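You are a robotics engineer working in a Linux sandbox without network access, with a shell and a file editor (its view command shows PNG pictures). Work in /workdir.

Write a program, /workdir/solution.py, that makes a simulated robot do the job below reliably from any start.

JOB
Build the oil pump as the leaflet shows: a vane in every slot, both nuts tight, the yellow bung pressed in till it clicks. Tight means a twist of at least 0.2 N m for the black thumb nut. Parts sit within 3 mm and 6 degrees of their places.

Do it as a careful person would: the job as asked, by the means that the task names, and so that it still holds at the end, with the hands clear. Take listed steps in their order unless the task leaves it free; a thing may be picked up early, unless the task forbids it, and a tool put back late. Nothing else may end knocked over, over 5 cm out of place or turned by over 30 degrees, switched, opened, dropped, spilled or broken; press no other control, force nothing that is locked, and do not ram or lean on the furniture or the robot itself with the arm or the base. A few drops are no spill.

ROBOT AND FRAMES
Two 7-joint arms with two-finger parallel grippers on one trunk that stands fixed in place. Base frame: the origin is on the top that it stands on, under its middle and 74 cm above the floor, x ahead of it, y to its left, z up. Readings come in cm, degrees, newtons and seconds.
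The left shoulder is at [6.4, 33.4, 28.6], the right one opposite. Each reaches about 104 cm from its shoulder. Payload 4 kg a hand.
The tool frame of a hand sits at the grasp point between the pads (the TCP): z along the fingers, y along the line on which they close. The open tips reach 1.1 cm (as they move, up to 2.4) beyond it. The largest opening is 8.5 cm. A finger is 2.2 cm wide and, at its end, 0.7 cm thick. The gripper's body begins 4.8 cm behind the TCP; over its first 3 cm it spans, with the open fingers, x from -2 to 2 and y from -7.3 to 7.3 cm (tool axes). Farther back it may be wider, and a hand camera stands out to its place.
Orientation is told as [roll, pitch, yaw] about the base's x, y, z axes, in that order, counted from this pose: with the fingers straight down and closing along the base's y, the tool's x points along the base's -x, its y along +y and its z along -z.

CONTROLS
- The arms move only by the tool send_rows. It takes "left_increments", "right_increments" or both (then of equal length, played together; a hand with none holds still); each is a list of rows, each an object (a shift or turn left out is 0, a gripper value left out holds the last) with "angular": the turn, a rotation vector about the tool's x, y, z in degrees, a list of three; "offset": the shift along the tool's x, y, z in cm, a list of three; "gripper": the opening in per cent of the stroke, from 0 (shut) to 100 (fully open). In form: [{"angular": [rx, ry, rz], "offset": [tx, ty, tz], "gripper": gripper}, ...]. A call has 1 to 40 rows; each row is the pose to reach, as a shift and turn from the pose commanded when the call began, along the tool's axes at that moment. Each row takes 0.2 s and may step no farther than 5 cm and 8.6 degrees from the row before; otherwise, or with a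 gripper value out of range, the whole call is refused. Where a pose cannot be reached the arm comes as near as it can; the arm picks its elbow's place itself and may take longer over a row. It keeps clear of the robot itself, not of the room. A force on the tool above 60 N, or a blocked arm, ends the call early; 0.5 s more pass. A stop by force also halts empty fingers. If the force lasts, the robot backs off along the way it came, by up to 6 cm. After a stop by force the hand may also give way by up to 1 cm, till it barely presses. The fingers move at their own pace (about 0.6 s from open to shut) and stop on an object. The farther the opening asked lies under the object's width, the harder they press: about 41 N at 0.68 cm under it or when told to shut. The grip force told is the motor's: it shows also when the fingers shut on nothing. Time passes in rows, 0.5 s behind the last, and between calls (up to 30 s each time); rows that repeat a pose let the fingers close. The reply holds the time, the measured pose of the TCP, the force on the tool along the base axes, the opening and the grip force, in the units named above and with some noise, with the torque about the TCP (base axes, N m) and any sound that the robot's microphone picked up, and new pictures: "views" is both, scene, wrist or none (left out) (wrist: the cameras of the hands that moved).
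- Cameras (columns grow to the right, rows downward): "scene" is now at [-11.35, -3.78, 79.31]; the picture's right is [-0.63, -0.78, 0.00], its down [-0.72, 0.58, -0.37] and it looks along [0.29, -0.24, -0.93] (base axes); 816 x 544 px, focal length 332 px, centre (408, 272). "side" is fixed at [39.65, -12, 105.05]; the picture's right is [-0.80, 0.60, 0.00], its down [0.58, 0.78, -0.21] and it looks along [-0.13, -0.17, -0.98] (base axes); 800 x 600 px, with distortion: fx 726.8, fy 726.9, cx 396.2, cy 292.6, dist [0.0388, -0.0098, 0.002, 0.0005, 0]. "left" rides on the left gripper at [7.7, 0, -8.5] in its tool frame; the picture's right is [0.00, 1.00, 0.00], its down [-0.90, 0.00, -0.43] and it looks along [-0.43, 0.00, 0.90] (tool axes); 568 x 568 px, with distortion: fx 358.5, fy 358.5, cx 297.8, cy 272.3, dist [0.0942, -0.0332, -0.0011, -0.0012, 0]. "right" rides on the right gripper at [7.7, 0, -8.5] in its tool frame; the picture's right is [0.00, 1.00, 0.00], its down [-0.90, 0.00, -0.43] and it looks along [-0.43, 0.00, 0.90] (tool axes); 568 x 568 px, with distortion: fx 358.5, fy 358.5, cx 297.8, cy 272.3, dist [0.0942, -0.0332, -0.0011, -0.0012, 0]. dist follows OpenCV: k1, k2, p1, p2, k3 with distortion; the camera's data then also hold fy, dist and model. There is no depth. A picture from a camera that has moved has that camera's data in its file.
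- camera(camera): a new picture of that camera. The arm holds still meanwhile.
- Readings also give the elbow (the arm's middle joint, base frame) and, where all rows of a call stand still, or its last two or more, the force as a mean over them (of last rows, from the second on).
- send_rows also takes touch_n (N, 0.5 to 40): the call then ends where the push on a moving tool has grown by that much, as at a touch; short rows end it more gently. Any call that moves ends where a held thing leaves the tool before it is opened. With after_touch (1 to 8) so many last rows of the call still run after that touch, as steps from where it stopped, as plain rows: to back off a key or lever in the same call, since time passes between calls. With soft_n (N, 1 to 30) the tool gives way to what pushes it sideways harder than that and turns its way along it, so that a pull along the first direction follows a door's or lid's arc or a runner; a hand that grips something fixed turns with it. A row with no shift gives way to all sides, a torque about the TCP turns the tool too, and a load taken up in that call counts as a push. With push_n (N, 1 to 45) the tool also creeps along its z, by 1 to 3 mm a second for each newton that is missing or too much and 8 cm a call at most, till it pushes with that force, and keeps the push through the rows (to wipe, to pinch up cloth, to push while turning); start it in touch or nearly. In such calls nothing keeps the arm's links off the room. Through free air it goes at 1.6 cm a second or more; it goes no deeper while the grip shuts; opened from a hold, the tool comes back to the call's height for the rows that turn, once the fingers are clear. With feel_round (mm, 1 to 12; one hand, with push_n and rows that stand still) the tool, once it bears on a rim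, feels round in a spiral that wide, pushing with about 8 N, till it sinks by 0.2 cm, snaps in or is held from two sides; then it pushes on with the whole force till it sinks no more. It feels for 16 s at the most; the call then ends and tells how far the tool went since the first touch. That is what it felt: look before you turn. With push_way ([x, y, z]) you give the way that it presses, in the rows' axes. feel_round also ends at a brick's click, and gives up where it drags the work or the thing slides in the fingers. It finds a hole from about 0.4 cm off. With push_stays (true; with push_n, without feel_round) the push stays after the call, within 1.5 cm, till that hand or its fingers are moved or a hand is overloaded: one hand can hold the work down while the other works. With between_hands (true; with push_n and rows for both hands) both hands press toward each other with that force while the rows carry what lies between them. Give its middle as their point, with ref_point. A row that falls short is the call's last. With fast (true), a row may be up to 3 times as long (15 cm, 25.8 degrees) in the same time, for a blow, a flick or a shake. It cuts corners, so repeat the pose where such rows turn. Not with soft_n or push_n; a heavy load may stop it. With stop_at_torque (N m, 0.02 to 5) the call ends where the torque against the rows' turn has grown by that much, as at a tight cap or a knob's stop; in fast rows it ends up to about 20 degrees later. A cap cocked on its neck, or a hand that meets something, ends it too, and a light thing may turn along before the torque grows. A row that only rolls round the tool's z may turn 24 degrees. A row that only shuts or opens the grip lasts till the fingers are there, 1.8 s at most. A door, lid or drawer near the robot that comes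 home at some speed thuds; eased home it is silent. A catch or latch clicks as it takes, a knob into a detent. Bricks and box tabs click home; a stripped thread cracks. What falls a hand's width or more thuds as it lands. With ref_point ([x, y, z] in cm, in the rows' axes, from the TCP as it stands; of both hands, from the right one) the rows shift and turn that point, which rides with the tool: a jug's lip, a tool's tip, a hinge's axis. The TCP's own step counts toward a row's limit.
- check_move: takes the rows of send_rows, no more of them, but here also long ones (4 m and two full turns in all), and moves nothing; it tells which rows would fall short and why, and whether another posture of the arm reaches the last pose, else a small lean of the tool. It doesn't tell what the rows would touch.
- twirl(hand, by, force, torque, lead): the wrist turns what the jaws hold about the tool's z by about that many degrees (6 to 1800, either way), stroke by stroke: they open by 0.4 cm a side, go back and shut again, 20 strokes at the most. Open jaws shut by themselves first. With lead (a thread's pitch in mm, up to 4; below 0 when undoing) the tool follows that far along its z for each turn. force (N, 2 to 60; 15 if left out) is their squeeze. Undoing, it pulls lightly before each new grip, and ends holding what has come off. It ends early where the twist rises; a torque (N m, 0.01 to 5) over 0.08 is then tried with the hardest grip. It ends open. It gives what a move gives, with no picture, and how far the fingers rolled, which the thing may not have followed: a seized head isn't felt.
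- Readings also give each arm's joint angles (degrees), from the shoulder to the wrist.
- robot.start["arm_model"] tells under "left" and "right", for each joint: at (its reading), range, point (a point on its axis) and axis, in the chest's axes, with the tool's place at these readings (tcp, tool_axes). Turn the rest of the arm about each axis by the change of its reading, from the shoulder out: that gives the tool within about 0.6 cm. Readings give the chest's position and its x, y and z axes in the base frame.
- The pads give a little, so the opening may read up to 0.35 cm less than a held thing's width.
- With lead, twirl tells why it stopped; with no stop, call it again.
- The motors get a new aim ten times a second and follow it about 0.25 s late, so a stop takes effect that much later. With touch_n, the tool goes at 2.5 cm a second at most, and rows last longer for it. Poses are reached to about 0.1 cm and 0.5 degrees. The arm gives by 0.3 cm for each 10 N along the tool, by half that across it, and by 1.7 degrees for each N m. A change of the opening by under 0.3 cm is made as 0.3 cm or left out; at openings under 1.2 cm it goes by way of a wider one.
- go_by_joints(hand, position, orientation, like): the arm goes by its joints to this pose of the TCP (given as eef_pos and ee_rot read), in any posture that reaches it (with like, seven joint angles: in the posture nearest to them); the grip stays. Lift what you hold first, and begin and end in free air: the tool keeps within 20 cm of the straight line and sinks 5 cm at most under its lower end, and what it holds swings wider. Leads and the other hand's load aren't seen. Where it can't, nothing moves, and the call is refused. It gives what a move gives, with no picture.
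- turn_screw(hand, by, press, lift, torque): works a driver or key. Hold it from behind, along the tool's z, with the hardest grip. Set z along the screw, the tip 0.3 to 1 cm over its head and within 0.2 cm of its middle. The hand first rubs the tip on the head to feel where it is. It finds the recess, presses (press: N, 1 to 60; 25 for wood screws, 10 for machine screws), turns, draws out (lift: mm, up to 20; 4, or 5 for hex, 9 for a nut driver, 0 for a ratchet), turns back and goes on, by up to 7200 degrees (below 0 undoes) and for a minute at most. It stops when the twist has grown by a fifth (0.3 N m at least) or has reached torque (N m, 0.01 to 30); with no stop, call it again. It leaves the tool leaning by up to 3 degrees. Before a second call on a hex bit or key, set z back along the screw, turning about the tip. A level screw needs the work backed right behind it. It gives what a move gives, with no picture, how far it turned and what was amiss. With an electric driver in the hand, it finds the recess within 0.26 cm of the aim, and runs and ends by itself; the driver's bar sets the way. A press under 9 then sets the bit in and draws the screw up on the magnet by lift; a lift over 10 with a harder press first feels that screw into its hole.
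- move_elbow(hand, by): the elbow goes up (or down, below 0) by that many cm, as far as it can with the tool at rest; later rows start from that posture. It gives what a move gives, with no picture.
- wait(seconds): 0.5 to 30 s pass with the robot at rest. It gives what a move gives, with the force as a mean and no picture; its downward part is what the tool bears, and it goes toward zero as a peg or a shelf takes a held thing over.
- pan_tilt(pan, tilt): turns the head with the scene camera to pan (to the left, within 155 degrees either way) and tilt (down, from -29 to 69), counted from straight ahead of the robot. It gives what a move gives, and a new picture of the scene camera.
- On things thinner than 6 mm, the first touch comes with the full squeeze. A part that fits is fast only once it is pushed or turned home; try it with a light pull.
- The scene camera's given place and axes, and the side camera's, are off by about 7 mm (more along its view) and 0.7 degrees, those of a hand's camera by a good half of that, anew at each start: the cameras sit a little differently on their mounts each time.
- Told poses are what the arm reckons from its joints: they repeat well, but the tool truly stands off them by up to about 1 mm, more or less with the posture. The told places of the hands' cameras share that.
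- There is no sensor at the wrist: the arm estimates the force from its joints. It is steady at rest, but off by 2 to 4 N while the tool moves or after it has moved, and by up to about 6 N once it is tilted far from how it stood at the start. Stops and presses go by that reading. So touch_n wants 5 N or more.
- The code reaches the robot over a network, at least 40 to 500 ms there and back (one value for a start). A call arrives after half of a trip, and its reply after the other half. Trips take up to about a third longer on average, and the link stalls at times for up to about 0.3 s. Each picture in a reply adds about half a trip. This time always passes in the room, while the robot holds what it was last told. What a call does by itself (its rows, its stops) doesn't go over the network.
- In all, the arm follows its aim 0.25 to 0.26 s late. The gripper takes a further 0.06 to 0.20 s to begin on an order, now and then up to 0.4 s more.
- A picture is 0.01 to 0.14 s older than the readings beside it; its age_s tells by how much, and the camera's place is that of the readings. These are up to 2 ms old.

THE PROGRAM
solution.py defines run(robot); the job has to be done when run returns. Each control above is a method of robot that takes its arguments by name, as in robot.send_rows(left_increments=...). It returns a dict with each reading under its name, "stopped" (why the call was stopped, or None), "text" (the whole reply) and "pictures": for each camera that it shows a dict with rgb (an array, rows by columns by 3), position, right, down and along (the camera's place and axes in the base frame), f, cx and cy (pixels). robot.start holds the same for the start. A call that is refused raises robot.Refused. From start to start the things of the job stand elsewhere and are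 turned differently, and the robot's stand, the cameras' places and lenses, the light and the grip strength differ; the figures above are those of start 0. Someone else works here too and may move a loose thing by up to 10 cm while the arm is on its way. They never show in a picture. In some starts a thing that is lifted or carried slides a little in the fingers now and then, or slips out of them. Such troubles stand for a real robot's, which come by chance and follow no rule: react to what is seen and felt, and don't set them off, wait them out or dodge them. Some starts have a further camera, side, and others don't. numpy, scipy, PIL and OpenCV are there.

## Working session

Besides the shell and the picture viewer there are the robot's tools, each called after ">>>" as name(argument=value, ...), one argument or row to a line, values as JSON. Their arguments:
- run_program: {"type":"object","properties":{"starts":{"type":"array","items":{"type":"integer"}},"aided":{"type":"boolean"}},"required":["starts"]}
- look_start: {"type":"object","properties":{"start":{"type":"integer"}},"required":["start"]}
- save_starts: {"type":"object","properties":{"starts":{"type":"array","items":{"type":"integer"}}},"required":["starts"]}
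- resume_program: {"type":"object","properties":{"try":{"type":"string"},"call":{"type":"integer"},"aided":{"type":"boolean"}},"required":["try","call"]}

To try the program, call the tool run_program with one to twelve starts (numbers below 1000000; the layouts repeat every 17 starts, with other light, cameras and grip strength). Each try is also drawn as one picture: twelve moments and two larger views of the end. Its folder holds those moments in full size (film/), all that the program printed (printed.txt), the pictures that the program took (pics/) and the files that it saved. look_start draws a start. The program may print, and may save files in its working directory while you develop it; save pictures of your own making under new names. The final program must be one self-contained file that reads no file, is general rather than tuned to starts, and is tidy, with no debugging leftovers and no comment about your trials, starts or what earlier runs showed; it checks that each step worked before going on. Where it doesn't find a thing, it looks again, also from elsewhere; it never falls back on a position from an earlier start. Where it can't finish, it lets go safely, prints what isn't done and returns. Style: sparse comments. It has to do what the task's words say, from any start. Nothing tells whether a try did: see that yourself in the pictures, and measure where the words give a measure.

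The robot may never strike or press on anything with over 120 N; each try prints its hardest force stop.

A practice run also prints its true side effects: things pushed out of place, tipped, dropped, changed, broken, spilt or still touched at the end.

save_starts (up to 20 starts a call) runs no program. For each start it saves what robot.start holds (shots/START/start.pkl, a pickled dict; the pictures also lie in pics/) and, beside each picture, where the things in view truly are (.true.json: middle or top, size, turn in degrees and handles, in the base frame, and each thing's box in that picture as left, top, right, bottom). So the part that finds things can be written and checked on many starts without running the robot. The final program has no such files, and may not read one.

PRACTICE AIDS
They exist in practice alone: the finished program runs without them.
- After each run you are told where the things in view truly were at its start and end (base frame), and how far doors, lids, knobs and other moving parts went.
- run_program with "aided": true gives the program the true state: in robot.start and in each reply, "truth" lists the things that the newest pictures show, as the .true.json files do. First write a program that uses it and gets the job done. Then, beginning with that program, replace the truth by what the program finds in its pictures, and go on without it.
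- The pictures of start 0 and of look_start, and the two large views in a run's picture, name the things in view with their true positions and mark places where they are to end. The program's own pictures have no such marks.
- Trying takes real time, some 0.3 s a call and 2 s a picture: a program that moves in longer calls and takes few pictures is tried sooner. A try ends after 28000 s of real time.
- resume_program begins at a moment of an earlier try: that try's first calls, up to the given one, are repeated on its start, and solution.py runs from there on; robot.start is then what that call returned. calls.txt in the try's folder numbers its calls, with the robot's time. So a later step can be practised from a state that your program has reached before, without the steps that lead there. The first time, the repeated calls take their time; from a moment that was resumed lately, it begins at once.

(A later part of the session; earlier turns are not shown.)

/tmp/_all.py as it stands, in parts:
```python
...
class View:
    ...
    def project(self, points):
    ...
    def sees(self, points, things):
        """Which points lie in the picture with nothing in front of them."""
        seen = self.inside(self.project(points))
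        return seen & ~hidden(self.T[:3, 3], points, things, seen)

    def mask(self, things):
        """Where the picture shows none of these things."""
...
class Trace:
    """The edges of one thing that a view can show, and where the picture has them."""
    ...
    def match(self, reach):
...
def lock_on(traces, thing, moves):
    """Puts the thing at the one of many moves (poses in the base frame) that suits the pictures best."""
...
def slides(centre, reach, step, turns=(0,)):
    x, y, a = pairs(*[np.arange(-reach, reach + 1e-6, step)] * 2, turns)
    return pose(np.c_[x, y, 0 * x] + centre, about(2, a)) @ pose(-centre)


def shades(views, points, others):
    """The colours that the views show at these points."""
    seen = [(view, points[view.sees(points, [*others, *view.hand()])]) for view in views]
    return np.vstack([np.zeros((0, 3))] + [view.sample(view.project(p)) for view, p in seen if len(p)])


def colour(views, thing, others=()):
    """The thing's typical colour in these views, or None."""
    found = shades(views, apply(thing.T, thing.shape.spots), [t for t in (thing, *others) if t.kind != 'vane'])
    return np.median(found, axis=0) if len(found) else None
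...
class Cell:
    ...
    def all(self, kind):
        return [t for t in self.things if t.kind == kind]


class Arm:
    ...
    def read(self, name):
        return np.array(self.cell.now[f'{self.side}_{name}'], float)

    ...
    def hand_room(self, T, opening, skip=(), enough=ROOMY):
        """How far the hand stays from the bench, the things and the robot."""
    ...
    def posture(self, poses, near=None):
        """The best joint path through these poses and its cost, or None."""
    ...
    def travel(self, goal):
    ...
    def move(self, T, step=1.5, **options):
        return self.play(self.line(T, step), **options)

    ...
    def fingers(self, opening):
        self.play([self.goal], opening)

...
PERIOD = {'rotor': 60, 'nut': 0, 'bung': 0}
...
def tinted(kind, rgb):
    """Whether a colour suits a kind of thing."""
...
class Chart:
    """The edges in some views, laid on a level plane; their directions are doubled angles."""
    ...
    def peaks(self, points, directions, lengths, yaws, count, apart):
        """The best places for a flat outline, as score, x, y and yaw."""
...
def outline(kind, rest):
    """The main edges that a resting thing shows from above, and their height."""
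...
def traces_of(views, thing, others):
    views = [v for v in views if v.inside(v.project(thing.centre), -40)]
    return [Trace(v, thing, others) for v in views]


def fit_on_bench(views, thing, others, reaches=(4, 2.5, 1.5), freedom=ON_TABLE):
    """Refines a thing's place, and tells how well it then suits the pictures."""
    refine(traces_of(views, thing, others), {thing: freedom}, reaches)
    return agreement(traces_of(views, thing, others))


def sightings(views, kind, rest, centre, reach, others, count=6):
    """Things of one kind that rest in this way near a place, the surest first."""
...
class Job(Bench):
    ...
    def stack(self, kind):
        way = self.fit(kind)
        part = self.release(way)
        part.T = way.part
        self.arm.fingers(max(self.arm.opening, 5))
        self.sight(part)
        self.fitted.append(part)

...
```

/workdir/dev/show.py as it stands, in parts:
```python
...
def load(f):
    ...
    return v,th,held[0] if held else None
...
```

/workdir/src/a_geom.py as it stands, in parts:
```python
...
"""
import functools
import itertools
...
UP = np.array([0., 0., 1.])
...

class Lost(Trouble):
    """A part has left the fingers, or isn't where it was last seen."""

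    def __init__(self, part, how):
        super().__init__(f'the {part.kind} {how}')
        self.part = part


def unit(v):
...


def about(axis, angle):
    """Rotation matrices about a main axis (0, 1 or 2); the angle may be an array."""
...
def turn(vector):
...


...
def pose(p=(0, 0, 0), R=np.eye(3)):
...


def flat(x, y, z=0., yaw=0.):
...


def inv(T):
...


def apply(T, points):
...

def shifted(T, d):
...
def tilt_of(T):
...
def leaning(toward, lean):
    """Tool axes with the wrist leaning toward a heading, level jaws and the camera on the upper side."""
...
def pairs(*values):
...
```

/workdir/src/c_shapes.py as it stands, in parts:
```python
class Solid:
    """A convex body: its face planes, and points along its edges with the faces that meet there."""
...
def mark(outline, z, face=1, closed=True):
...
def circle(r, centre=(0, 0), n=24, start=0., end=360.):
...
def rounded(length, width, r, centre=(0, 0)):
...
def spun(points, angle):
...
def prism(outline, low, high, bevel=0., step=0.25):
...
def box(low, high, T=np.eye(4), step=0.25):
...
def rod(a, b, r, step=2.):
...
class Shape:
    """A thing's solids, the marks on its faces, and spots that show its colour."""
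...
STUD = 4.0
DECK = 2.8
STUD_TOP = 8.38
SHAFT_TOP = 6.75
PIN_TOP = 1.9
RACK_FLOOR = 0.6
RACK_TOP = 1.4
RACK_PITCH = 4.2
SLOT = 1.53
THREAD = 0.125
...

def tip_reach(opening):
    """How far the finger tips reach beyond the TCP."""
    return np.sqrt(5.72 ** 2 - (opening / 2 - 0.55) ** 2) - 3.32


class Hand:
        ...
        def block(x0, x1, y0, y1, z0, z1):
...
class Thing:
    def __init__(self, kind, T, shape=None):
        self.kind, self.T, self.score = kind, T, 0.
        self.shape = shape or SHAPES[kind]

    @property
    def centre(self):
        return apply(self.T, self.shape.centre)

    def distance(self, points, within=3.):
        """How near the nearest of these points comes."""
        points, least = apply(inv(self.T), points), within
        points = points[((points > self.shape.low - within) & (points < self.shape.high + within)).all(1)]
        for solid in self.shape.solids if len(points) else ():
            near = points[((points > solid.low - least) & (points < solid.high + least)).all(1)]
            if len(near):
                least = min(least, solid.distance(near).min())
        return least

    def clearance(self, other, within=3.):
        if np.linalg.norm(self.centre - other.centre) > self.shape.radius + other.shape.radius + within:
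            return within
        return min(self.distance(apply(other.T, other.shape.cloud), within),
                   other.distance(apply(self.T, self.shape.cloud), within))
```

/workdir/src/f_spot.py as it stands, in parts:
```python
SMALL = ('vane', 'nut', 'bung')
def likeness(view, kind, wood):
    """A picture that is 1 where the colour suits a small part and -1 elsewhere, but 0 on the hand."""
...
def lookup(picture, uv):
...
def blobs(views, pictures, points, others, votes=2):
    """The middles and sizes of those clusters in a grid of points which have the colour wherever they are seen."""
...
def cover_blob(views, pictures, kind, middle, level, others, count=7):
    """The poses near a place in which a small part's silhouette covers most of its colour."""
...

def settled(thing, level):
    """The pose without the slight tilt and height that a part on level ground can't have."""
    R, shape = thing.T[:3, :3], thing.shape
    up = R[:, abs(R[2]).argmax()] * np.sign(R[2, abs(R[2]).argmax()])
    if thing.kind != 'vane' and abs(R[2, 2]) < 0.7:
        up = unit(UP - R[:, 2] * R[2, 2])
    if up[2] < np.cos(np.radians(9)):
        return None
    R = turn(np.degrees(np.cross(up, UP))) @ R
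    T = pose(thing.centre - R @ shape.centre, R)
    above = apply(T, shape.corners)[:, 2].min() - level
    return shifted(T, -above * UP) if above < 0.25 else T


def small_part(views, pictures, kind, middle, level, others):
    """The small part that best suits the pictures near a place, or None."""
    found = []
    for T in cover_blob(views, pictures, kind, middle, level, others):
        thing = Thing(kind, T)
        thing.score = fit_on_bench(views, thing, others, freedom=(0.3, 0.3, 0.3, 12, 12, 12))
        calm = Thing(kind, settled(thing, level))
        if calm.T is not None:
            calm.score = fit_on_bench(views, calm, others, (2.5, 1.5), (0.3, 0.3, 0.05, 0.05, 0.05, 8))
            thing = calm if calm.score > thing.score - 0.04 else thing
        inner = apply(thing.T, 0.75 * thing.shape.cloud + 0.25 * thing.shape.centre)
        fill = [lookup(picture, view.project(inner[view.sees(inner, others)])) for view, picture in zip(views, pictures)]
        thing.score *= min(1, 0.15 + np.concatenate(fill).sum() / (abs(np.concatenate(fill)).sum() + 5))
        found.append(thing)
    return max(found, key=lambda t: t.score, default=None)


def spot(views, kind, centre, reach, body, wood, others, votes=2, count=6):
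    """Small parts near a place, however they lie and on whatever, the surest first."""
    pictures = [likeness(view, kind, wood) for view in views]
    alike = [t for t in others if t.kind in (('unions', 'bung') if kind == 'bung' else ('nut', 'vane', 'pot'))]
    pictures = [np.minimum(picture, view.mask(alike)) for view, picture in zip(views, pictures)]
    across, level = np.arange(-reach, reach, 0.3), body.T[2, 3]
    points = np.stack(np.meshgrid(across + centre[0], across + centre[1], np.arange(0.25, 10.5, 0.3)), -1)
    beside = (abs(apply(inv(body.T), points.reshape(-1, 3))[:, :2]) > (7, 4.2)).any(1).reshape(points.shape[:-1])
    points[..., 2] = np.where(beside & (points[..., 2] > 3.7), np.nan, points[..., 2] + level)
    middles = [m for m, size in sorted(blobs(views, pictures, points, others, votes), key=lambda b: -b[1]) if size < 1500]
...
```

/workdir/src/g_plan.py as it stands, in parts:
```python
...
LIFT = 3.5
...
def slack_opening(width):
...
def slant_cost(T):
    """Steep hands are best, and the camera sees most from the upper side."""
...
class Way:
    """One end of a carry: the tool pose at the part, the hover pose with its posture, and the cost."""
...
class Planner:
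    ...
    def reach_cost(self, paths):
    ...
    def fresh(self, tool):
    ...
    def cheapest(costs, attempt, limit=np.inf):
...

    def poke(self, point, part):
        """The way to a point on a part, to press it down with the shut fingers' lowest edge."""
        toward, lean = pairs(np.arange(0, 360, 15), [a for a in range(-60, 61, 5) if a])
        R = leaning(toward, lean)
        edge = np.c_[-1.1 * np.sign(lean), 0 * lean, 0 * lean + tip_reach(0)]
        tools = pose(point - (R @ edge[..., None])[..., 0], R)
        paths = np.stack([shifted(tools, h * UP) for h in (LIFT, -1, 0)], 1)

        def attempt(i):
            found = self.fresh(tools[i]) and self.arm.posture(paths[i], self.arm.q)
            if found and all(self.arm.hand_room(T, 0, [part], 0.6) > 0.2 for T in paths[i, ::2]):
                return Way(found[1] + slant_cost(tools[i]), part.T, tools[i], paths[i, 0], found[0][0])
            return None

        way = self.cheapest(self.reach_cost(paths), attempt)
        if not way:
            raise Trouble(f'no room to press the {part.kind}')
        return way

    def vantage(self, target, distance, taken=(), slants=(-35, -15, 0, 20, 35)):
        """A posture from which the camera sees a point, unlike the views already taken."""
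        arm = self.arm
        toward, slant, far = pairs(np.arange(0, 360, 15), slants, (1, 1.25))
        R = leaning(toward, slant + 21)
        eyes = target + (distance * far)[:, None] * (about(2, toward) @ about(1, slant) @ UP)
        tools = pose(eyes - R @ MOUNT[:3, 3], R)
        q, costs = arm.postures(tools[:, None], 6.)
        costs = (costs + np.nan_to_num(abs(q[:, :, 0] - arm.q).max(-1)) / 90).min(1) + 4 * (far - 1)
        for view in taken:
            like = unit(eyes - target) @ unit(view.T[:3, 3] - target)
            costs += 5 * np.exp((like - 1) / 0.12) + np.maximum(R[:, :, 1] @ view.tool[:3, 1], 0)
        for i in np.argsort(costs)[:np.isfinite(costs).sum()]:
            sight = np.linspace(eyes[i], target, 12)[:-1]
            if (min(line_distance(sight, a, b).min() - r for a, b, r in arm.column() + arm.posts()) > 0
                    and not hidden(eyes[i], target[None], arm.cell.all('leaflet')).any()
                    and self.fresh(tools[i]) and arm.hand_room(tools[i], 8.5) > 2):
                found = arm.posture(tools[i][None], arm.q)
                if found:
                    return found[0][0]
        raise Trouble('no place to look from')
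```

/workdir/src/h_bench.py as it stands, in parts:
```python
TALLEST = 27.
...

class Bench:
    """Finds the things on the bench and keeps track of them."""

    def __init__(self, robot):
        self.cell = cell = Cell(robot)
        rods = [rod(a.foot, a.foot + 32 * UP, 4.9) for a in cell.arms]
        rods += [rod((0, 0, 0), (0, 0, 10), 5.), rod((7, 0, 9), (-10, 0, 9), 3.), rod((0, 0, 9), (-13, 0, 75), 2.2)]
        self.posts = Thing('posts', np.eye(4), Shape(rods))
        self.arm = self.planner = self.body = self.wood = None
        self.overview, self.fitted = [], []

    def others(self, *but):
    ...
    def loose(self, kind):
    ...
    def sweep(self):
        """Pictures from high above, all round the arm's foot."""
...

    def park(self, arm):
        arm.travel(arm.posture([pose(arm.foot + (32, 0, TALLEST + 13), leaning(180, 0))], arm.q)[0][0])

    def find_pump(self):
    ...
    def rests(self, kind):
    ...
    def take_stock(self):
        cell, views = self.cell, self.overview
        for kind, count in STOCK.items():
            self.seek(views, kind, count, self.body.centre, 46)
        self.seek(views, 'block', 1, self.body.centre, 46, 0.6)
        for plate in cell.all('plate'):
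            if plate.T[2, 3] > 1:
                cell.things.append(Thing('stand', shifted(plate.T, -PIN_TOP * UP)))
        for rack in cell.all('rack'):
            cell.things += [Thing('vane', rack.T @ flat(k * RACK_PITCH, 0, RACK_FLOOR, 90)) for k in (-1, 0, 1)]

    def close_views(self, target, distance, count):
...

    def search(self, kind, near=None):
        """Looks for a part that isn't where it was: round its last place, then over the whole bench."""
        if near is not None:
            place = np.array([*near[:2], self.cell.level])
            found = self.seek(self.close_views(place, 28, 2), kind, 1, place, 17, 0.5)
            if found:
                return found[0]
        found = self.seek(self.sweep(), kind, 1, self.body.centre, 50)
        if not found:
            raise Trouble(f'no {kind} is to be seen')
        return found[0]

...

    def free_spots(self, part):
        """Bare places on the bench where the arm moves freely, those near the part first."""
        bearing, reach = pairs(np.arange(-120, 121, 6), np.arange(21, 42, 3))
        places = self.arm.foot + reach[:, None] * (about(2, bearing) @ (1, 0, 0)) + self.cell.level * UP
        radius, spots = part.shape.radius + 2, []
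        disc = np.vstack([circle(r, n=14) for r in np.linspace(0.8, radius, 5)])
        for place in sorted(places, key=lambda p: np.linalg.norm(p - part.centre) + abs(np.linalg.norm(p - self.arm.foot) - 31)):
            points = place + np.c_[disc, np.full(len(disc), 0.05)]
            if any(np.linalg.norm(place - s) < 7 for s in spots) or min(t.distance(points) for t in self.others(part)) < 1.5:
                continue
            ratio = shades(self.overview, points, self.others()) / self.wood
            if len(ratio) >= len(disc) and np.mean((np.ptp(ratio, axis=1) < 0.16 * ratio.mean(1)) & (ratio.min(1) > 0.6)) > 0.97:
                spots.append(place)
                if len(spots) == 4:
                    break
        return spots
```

View /workdir/t.png

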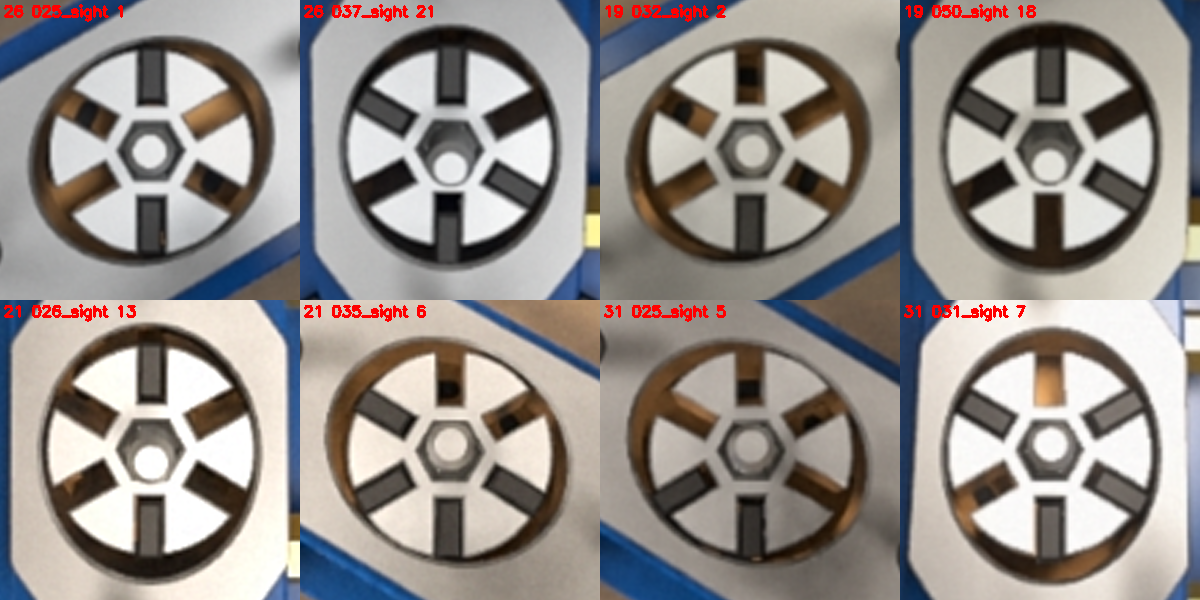

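```bash
cd /workdir; cp -r src /tmp/src_old; python3 - <<'E'
def sub(p,*prs):
    s=open(p).read()
    for a,b in prs:
        assert s.count(a)==1,(p,a[:60],s.count(a))
        s=s.replace(a,b)
    open(p,'w').write(s)
def cut(p,a,b,new):
    s=open(p).read();i=s.index(a);j=s.index(b,i) if b else len(s)
    open(p,'w').write(s[:i]+new+s[j:])

# shapes
p='src/c_shapes.py'
cut(p,'SLOT = 1.53','def tip_reach','''SLOT = 1.56
BOTH = -1, 1
SIX = range(0, 360, 60)


def flange():
    half = np.vstack([[[2.12, -2.69]], circle(1.09, (STUD, 0), 9, -56, 56), [[2.12, 2.69]]])
    return np.vstack([half, -half])


def hexagon(r):
    return circle(r, n=6, start=30, end=390)


def eyes(r):
    return [circle(r, (s * STUD, 0), 16) for s in BOTH]


def at(points, z):
    return np.c_[points, np.full(len(points), z)]


def on_faces(outlines, height):
    return [mark(o, z, face) for o in outlines for z, face in ((height, 1), (0, -1))]


def make_shapes():
    cheeks = [(sx * x, sy * y) for x, y in ((2.9, 0.9), (2.3, 1.9), (3.2, 1.3)) for sx in BOTH for sy in BOTH]
    kidneys = [mark(arc * (sx, sy), 0.6, closed=False) for sx in BOTH for sy in BOTH
               for arc in (circle(1.82, n=6, start=26, end=62), circle(1.39, n=6, start=62, end=26))]
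    slot_end = np.array([[0.9, -0.3], [0.9, 0.3]])
    lobe = np.vstack([slot_end[1:], circle(2., n=7, start=8.63, end=51.37), spun(slot_end[:1], 60)])
    return {
        'body': Shape(
            [prism(rounded(14, 8.4, 0.7), 0, 0.8, 0.1), prism(rounded(10.8, 6.2, 0.8), 0.8, DECK, 0.12),
             prism(circle(0.63, n=16), DECK, DECK + 0.6), prism(hexagon(0.577), DECK + 0.6, DECK + 3),
             prism(circle(0.46, n=16), DECK + 2.7, SHAFT_TOP, 0.15)]
            + [prism(outline, DECK - 0.3, STUD_TOP, 0.09) for outline in eyes(0.39)]
            + [prism(circle(0.55, (sx * 6.2, sy * 3.4), 6), 0.8, 1.18) for sx in BOTH for sy in BOTH],
            [mark(outline, STUD_TOP) for outline in eyes(0.3)] + [mark(circle(0.31, n=16), SHAFT_TOP)],
            at(np.array(cheeks) * 1.4, DECK)),
        'unions': Shape([rod((s * 3.4, -3.1, 1.75), (s * 3.4, -5.1, 1.75), 0.6, 0.25) for s in BOTH],
                        spots=[(s * 3.4, y, 2.37) for s in BOTH for y in (-3.9, -4.3, -4.7)]),
        'plate': Shape([prism(flange(), 0, 0.6)], on_faces(eyes(0.53) + [circle(0.73)], 0.6) + kidneys, at(cheeks, 0.6)),
        'ring': Shape([prism(flange(), 0, 2.4)], on_faces(eyes(0.52) + [circle((2.53, 2.19), n=48)], 2.4),
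                      np.vstack([at(cheeks, 2.4), at(cheeks, 0), at([(x, s * 2.71) for x in (-1, 0, 1) for s in BOTH], 1.2)])),
        'cover': Shape([prism(flange(), 0, 1.32, 0.1), prism(circle(1.39), 1.02, 1.72, 0.05)],
                       on_faces(eyes(0.51), 1.32) + [mark(circle(0.53), 1.72)],
                       np.vstack([at(cheeks, 1.32), at(cheeks, 0), at([(x, s * 2.71) for x in (-1, 0, 1) for s in BOTH], 0.7)])),
        'rotor': Shape([prism(spun(lobe, a), 0, 2.4) for a in SIX],
                       on_faces([hexagon(0.63)], 2.4) + [mark(spun(slot_end, a), 2.4, closed=False) for a in SIX],
                       np.vstack([at(hexagon(1.5), 2.4), at(hexagon(1.5), 0), at(hexagon(2.02), 1.2)]),
                       [prism(hexagon(1.04), 0, 2.4)]),
        'vane': Shape([prism(np.array([[1, 1], [-1, 1], [-1, -1], [1, -1]]) * (0.53, 0.25), 0, 2.3, step=0.12)],
                      spots=[(x, 0, z) for x in (-0.2, 0, 0.2) for z in (1.7, 2, 2.2)]),
        'nut': Shape([prism(circle(1.29, n=32), 0.48, 1.5), prism(circle(0.8), 0, 0.48)], on_faces([circle(0.47, n=16)], 1.5),
                     np.vstack([at(circle(0.85, n=8), 1.5), at(circle(1.05, n=8), 0.48), at(circle(1.31, n=8), 1)])),
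        'bung': Shape([prism(circle(0.98), 0.96, 2), prism(circle(0.48, n=16), 0, 0.96)],
                      spots=np.vstack([at(circle(0.5, n=6), 2), at(circle(1., n=8), 1.5), at(circle(0.3, n=3), 0)])),
        'rack': Shape([prism(rounded(12.62, 3.6, 0.3), 0, RACK_TOP)]
                      + [prism(circle(0.28, (s * 5.65, 0), 6), RACK_TOP, RACK_TOP + 0.2) for s in BOTH],
                      spots=at([(x, y) for x in (-2.1, 2.1) for y in (-1, 0, 1)], RACK_TOP)),
        'block': Shape([prism(rounded(4.8, 3.6, 0.3), 0, 1.4)], [mark(circle(0.6), 1.4)],
                       at([(x, y) for x in (-1.2, 1.2) for y in (-1.1, 1.1)], 1.4)),
        'stand': Shape([prism(rounded(6, 9, 0.2), 0, 0.8), prism(circle(1., n=12), 0.8, PIN_TOP)]),
        'leaflet': Shape([Solid([(s * 21, y, z) for s in BOTH for y, z in ((-9.65, 0), (5.8, 26.5), (9.65, 0))], 1.)],
                         spots=[(x, -9.68 + 0.583 * z, z) for x, z in zip(*pairs((-20.3, 20.3), range(1, 26, 3)))]
                         + [(x, -9.4, 0.5) for x in range(-18, 19, 3)]),
        'print': Shape([box((-21, -9.65, 0), (21, 5.8, 26.5), step=9)],
                       spots=[(x, -9.7 + 0.583 * z, z) for x, z in zip(*pairs(range(-19, 20, 2), np.arange(1, 23, 1.5)))]),
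    }


SHAPES = make_shapes()


''')
sub(p,("""        self.kind, self.T, self.score = kind, T, 0.
""","""        self.kind, self.T, self.score = kind, T, 0.
        self.misses, self.askew = 0, False
"""),("""    def distance(self, points, within=3.):""","""    @property
    def bottom(self):
        return apply(self.T, self.shape.corners)[:, 2].min()

    def distance(self, points, within=3.):"""))

# spot
p='src/f_spot.py'
cut(p,'def settled(',None,'''def settled(thing, level):
    """The pose without the slight tilt and height that a part on level ground can't have, or None."""
    R = thing.T[:3, :3]
    up = R[:, abs(R[2]).argmax()] * np.sign(R[2, abs(R[2]).argmax()])
    if thing.kind in PERIOD and abs(R[2, 2]) < 0.7:
        up = unit(UP - R[:, 2] * R[2, 2])
    if up[2] < np.cos(np.radians(9 if thing.kind in SMALL else 3)):
        return None
    R = turn(np.degrees(np.cross(up, UP))) @ R
    calm = Thing(thing.kind, pose(thing.centre - R @ thing.shape.centre, R))
    return shifted(calm.T, (level - calm.bottom) * UP) if calm.bottom - level < 0.25 else calm.T


def best_fit(views, kind, poses, level, others, pictures=()):
    """The part that best suits the views when it is fitted from each of these poses, or None."""
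    found = []
    for T in poses:
        thing = Thing(kind, T)
        reaches, play = ((4, 2.5, 1.5), 0.3) if kind in SMALL else ((10, 6, 4, 2.5, 1.5), 1)
        thing.score = fit_on_bench(views, thing, others, reaches, (play, play, play, 12, 12, 12))
        calm = Thing(kind, settled(thing, level))
        if calm.T is not None:
            calm.score = fit_on_bench(views, calm, others, (2.5, 1.5), (0.3, 0.3, 0.05, 0.05, 0.05, 8))
            thing = calm if calm.score > thing.score - 0.04 else thing
        if pictures:
            inner = apply(thing.T, 0.75 * thing.shape.cloud + 0.25 * thing.shape.centre)
            fill = np.concatenate([lookup(picture, view.project(inner[view.sees(inner, others)]))
                                   for view, picture in zip(views, pictures)])
            thing.score *= min(1, 0.15 + fill.sum() / (abs(fill).sum() + 5))
        elif not tinted(kind, colour(views, thing, others)):
            continue
        found.append(thing)
    return max(found, key=lambda t: t.score, default=None)


def small_parts(views, kind, centre, reach, body, wood, others, nests, votes):
    """Small parts near a place, however they lie and on whatever."""
    alike = [t for t in others if t.kind in (('unions', 'bung') if kind == 'bung' else ('nut', 'vane'))]
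    pictures = [np.minimum(likeness(view, kind, wood), view.mask(alike)) for view in views]
    across, level = np.arange(-reach, reach, 0.3), body.T[2, 3]
    points = np.stack(np.meshgrid(across + centre[0], across + centre[1], np.arange(0.25, 10.5, 0.3)), -1)
    beside = (abs(apply(inv(body.T), points.reshape(-1, 3))[:, :2]) > (7, 4.2)).any(1).reshape(points.shape[:-1])
    points[..., 2] = np.where(beside & (points[..., 2] > 3.7), np.nan, points[..., 2] + level)
    middles = [m for m, size in sorted(blobs(views, pictures, points, others, votes), key=lambda b: -b[1]) if size < 1500]
    starts = [cover_blob(views, pictures, kind, middle, level, others) for middle in middles[:8]] + [[T] for T in nests]
    return [best_fit(views, kind, poses, level, others, pictures) for poses in starts]


def leaning_parts(views, kind, centre, reach, level, others):
    """Big parts that lie aslant or on top of other things."""
    points, directions, lengths, height = outline(kind, np.eye(4))
    radius, starts, found = np.linalg.norm(points, axis=1).max(), [], []
    tilts = [np.eye(3)] + [about(2, a) @ about(0, t) @ about(2, -a) for t in (13, 27) for a in range(0, 360, 45)]
    for view in views:
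        eye, plane = view.T[:3, 3], level + height + 1.3
        chart = Chart([view], centre, reach + radius, plane, cell=0.25)
        for _, x, y, yaw in chart.peaks(points, directions, lengths, np.arange(0, PERIOD.get(kind, 180), 5), 5, 2):
            ray = np.array([x, y, plane]) - eye
            for z, R in itertools.product(level + height + np.arange(0, 7.1, 0.7), tilts):
                thing = Thing(kind, pose(eye + ray * (z - eye[2]) / ray[2], R @ about(2, yaw)) @ pose(-height * UP))
                if abs(min([thing.bottom - level] + [thing.clearance(t, 0.5) for t in others])) < 0.45:
                    traces = traces_of(views, thing, others)
                    for trace in traces:
                        trace.match(5)
                    starts.append((sum(t.weight.sum() for t in traces) / (sum(t.share.sum() for t in traces) + 9), thing.T))
    for _, T in sorted(starts, key=lambda start: -start[0])[:40]:
        found.append(best_fit(views, kind, [T], level, others))
    return found
''')

p='src/g_plan.py'
cut(p,'    def poke(','    def vantage(','''    def poke(self, point, part, shift=0 * UP):
        """The way to a point on a part, to press on it with the shut fingers' lowest edge and draw it along, or None."""
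        toward, lean = pairs(np.arange(0, 360, 15), [a for a in range(-60, 61, 5) if a])
        R = leaning(toward, lean)
        edge = np.c_[-1.1 * np.sign(lean), 0 * lean, 0 * lean + tip_reach(0)]
        tools = pose(point - (R @ edge[..., None])[..., 0], R)
        paths = np.stack([shifted(tools, d) for d in (LIFT * UP, shift + LIFT * UP, shift, shift / 2, -UP, 0 * UP)], 1)

        def attempt(i):
            if self.fresh(tools[i]) and all(self.arm.hand_room(T, 0, [part], 0.6) > 0.2 for T in paths[i, [5, 3, 2, 1, 0]]):
                found = self.arm.posture(paths[i], self.arm.q)
                return found and Way(found[1] + slant_cost(tools[i]), part.T, tools[i], paths[i, 0], found[0][0])
            return None

        return self.cheapest(self.reach_cost(paths), attempt)

''')

p='src/h_bench.py'
sub(p,("""        self.overview, self.fitted = [], []
""","""        self.overview, self.fitted, self.ghosts = [], [], []
"""),("""    def park(self, arm):
        arm.travel(arm.posture([pose(arm.foot + (32, 0, TALLEST + 13), leaning(180, 0))], arm.q)[0][0])
""","""    def park(self, arm, outward=0.):
        bearing = outward * np.sign(arm.foot[1])
        T = pose(arm.foot + about(2, bearing) @ (32, 0, TALLEST + 13), leaning(bearing + 180, 0))
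        arm.travel(arm.posture([T], arm.q)[0][0])
"""),("""        for rack in cell.all('rack'):
            cell.things += [Thing('vane', rack.T @ flat(k * RACK_PITCH, 0, RACK_FLOOR, 90)) for k in (-1, 0, 1)]
""","""        cell.things += [Thing('vane', T) for rack in cell.all('rack') for T in pockets(rack)]
"""),("""class Bench:""","""def pockets(rack):
    return [rack.T @ flat(k * RACK_PITCH, 0, RACK_FLOOR, 90) for k in (-1, 0, 1)]


def nested(thing, nests, across=0.45):
    \"\"\"The one of these upright poses on whose axis the thing sits, or None.\"\"\"
    near = [T for T in nests if np.linalg.norm((thing.centre - T[:3, 3])[:2]) < across]
    flipped = tilt_of(thing.T) > 165 and thing.kind not in ('cover', 'nut', 'bung')
    return near[0] if near and (tilt_of(thing.T) < 15 or flipped) else None


class Bench:"""))
cut(p,'    def search(','    def free_spots','''    def woody(self, views, points):
        """For each colour that the views show at these points, whether it is that of the bare bench."""
        ratio = shades(views, points, self.others()) / self.wood
        return (np.ptp(ratio, axis=1) < 0.16 * ratio.mean(1)) & (ratio.min(1) > 0.55)

    def nests(self, kind):
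        """The empty holders into which a part may have fallen."""
        holders = {'vane': [T for rack in self.cell.all('rack') for T in pockets(rack)],
                   'plate': [shifted(stand.T, PIN_TOP * UP) for stand in self.cell.all('stand')],
                   'bung': [shifted(block.T, 0.45 * UP) for block in self.cell.all('block')]}
        return [T for T in holders.get(kind, ()) if all(nested(t, [T]) is None for t in self.cell.all(kind))]

    def plausible(self, thing, views):
        """A real part lies in a holder, or else rests on something and has the bench round it."""
        if any(np.linalg.norm(thing.centre - ghost) < 1 for ghost in self.ghosts):
            return False
        nest = nested(thing, self.nests(thing.kind))
        if nest is not None and -0.35 < thing.bottom - nest[2, 3] < (0.35 if thing.kind == 'vane' else 6):
            if thing.kind == 'vane':
                thing.T = nest
            return True
        room = min([thing.bottom - self.cell.level] + [thing.clearance(t, 1) for t in self.others()])
        rim = at(thing.centre[:2] + circle(thing.shape.radius + 1), self.cell.level)
        return -0.35 < room < 0.35 and np.mean([*self.woody(views, rim), True]) > 0.4

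    def suspects(self, views, kind, place, reach, votes=2):
        """What the views show near a place that may be a part of this kind, the surest first."""
        level, others = self.cell.level, self.others()
        nests = [T for T in self.nests(kind) if np.linalg.norm((T[:3, 3] - place)[:2]) < reach]

        def sure(things):
            return sorted([t for t in things if t and t.score > 0.25 and self.plausible(t, views)], key=lambda t: -t.score)

        if kind in SMALL:
            return sure(small_parts(views, kind, place, reach, self.body, self.wood, others, nests, votes))
        found = sure([t for rest in self.rests(kind) for t in sightings(views, kind, rest, place, reach, others)]
                     + [best_fit(views, kind, [T], level, others) for T in nests])
        if votes > 1 and not (found and found[0].score > 0.55):
            found = sure(found + leaning_parts(views, kind, place, reach, level, others))
        return found

    def verify(self, suspect):
        """The part as close views show it, or None."""
        views = self.close_views(suspect.centre, 13 + 1.5 * suspect.shape.radius, 3)
        refit = best_fit(views, suspect.kind, [suspect.T], self.cell.level, self.others())
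        found = self.suspects(views, suspect.kind, suspect.centre, 3)
        if suspect.kind not in SMALL and refit and self.plausible(refit, views):
            found.append(refit)
        found = [t for t in found if t.score > 0.33]
        if not found:
            self.ghosts.append(suspect.centre)
        return max(found, key=lambda t: t.score, default=None)

    def search(self, kind, near):
        """Looks for a part round the place where it was last, then over the whole bench."""
        places = at(np.vstack([[0, 0], circle(14, n=6)]) + near[:2], self.cell.level)
        for place in [places[0], None, *places[1:]]:
            with contextlib.suppress(Trouble):
                self.retreat()
                if place is None:
                    suspects = self.suspects(self.sweep(), kind, (places[0] + self.body.centre) / 2, 36, 1)
                else:
                    suspects = self.suspects(self.close_views(place, 25, 3), kind, place, 13)
                for suspect in suspects[:3]:
                    part = self.plausible(suspect, ()) and self.verify(suspect)
                    if part:
                        self.cell.things.append(part)
                        return part
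        self.ghosts = []
        raise Missing(f'no {kind} is to be seen')

    def confirm(self, part, view):
        """Measures a loose part from close by; false if it isn't there."""
        before, others = part.T, self.others()
        spin = 0.01 if PERIOD.get(part.kind) == 0 and abs(before[2, 2]) > 0.9 else 10
        racks = [t for t in self.cell.all('rack') if part.kind == 'vane' and nested(part, pockets(t)) is not None]
        for rack in racks:
            was, vanes = rack.T, [t for t in self.loose('vane') if nested(t, pockets(rack)) is not None]
            lock_on([Trace(view, t, others) for t in (rack, *vanes)], rack, slides(rack.centre, 0.5, 0.07, (-1, 0, 1)))
            fit_on_bench([view], rack, others, (2.5, 1.5), (0.08, 0.08, 0.05, 0.05, 0.05, 1))
            for vane in vanes:
                vane.T = rack.T @ inv(was) @ vane.T
        if racks:
            part.score = fit_on_bench([view], part, others, (2.5, 1.5), (0.08, 0.08, 0.02, 0.3, 0.3, 2))
        else:
            lock_on([Trace(view, part, others)], part, slides(part.centre, 0.6, 0.07, (-6, -3, 0, 3, 6) if spin > 1 else (0,)))
            part.score = fit_on_bench([view], part, others, freedom=(1, 1, 0.08, 0.2, 0.2, spin))
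        if part.score > 0.34 and tinted(part.kind, colour([view], part, others)):
            return True
        part.T = before
        return False

    def retreat(self):
        """Lifts the hand, with what it holds, till it is in free air."""
        arm = self.arm
        if not arm.held and arm.read('finger_force') > 3 and arm.opening > 0.2:
            arm.fingers(slack_opening(arm.opening))
        for _ in range(8):
            if arm.room(arm.q) > 1:
                return
            arm.move(shifted(arm.goal, UP), 0.5, touch_n=20.)

''')
cut(p,'        radius, spots = part.shape.radius + 2',None,'''        radius, spots = part.shape.radius + 2, []
        disc = at(np.vstack([circle(r, n=14) for r in np.linspace(0.8, radius, 5)]), 0.05)

        def cost(place):
            walls = sum(14 - t.distance(place[None] + 8 * UP, 14) for t in self.cell.all('leaflet'))
            return np.linalg.norm(place - part.centre) + abs(np.linalg.norm(place - self.arm.foot) - 31) + 2 * walls

        for place in sorted(places, key=cost):
            if any(np.linalg.norm(place - s) < 7 for s in spots) or min(t.distance(place + disc) for t in self.others(part)) < 1.5:
                continue
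            bare = self.woody(self.overview, place + disc)
            if len(bare) >= len(disc) and bare.mean() > 0.97:
                spots.append(place)
                if len(spots) == 5:
                    break
        return spots
''')
sub('src/a_geom.py',('class Lost(Trouble):','''class Missing(Trouble):
    """A search didn't find a part."""


class Lost(Trouble):'''),('import functools','import contextlib\nimport functools'))
E
head -14 src/a_geom.py; sed -n '/^def tilt_of/,/^def pairs/p' src/a_geom.py; grep -n "THREAD" src/*.py
```

```text
"""Builds the oil pump: port plate, rotor, cam ring, six vanes, port plate, cover, two thumb nuts, bung.

Lengths are in cm and angles in degrees. A pose is a 4x4 matrix in the robot's base frame.
"""
import contextlib
import functools
import itertools
import re

import cv2
import numpy as np
from scipy import ndimage, spatial
from scipy.spatial.transform import Rotation

def tilt_of(T):
    return np.degrees(np.arccos(np.clip(T[..., 2, 2], -1, 1)))


def leaning(toward, lean):
    """Tool axes with the wrist leaning toward a heading, level jaws and the camera on the upper side."""
    return about(2, toward) @ about(1, lean) @ DOWN


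def pairs(*values):
```

```bash
cd /workdir; python3 - <<'E'
import json,glob
for k in range(17):
    seen={}
    for f in glob.glob(f'shots/{k}/pics/*.true.json'):
        for t in json.load(open(f))['things']:
            if t['name']=='priming bung': seen=(t['centre'],t['foot_top_z'],t['tilt'])
    print(k,seen,end='; ')
E
grep -h "seek block" runs/02[01]*/log.txt | cut -c1-100
```

```text
0 ([-4.9, -6.4, 1.0], [0.0, 2.0], 0); 1 ([35.6, -38.4, 1.0], [0.0, 2.0], 0); 2 ([6.9, 21.0, 1.0], [0.0, 2.0], 0); 3 ([13.4, 27.1, 1.0], [0.0, 2.0], 0); 4 ([28.3, -38.7, 1.0], [0.0, 2.0], 0); 5 ([7.2, -43.9, 1.0], [0.0, 2.0], 0); 6 ([32.9, 21.1, 1.0], [0.0, 2.0], 0); 7 ([24.4, -15.7, 1.0], [0.0, 2.0], 0); 8 ([11.5, -23.2, 1.0], [0.0, 2.0], 0); 9 ([20.3, 20.3, 1.0], [0.0, 2.0], 0); 10 ([-1.7, 27.9, 1.0], [0.0, 2.0], 0); 11 ([-2.3, 62.3, 1.0], [0.0, 2.0], 0); 12 ([24.0, -14.8, 1.0], [0.0, 2.0], 0); 13 ([25.5, 10.3, 1.0], [0.0, 2.0], 0); 14 ([15.6, -22.4, 1.0], [0.0, 2.0], 0); 15 ([23.2, -10.3, 1.0], [0.0, 2.0], 0); 16 ([27.4, -14.0, 1.0], [-0.3, 2.3], 90); [17 30]  seek block [(array([ 2.9, 25.5,  0.7]), 0, np.float64(0.79))]
[15 26]  seek block [(array([ 32.1, -20.4,   0.7]), 0, np.float64(0.82))]
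[14 27]  seek block [(array([ 31.9, -10.2,   0.7]), 0, np.float64(0.81))]
[16 32]  seek block [(array([ 3. , 25.4,  0.7]), 0, np.float64(0.81))]
[14 29]  seek block [(array([ 32.2, -20.6,   0.7]), 0, np.float64(0.75))]
[16 31]  seek block [(array([ 32.1, -10.5,   0.7]), 0, np.float64(0.78))]
[17 30]  seek block [(array([ 2.9, 25.5,  0.7]), 0, np.float64(0.79))]
[15 26]  seek block [(array([ 32.1, -20.4,   0.7]), 0, np.float64(0.81))]
[14 29]  seek block [(array([ 32.2, -20.6,   0.7]), 0, np.float64(0.73))]
[16 31]  seek block [(array([ 32.1, -10.5,   0.7]), 0, np.float64(0.79))]
```

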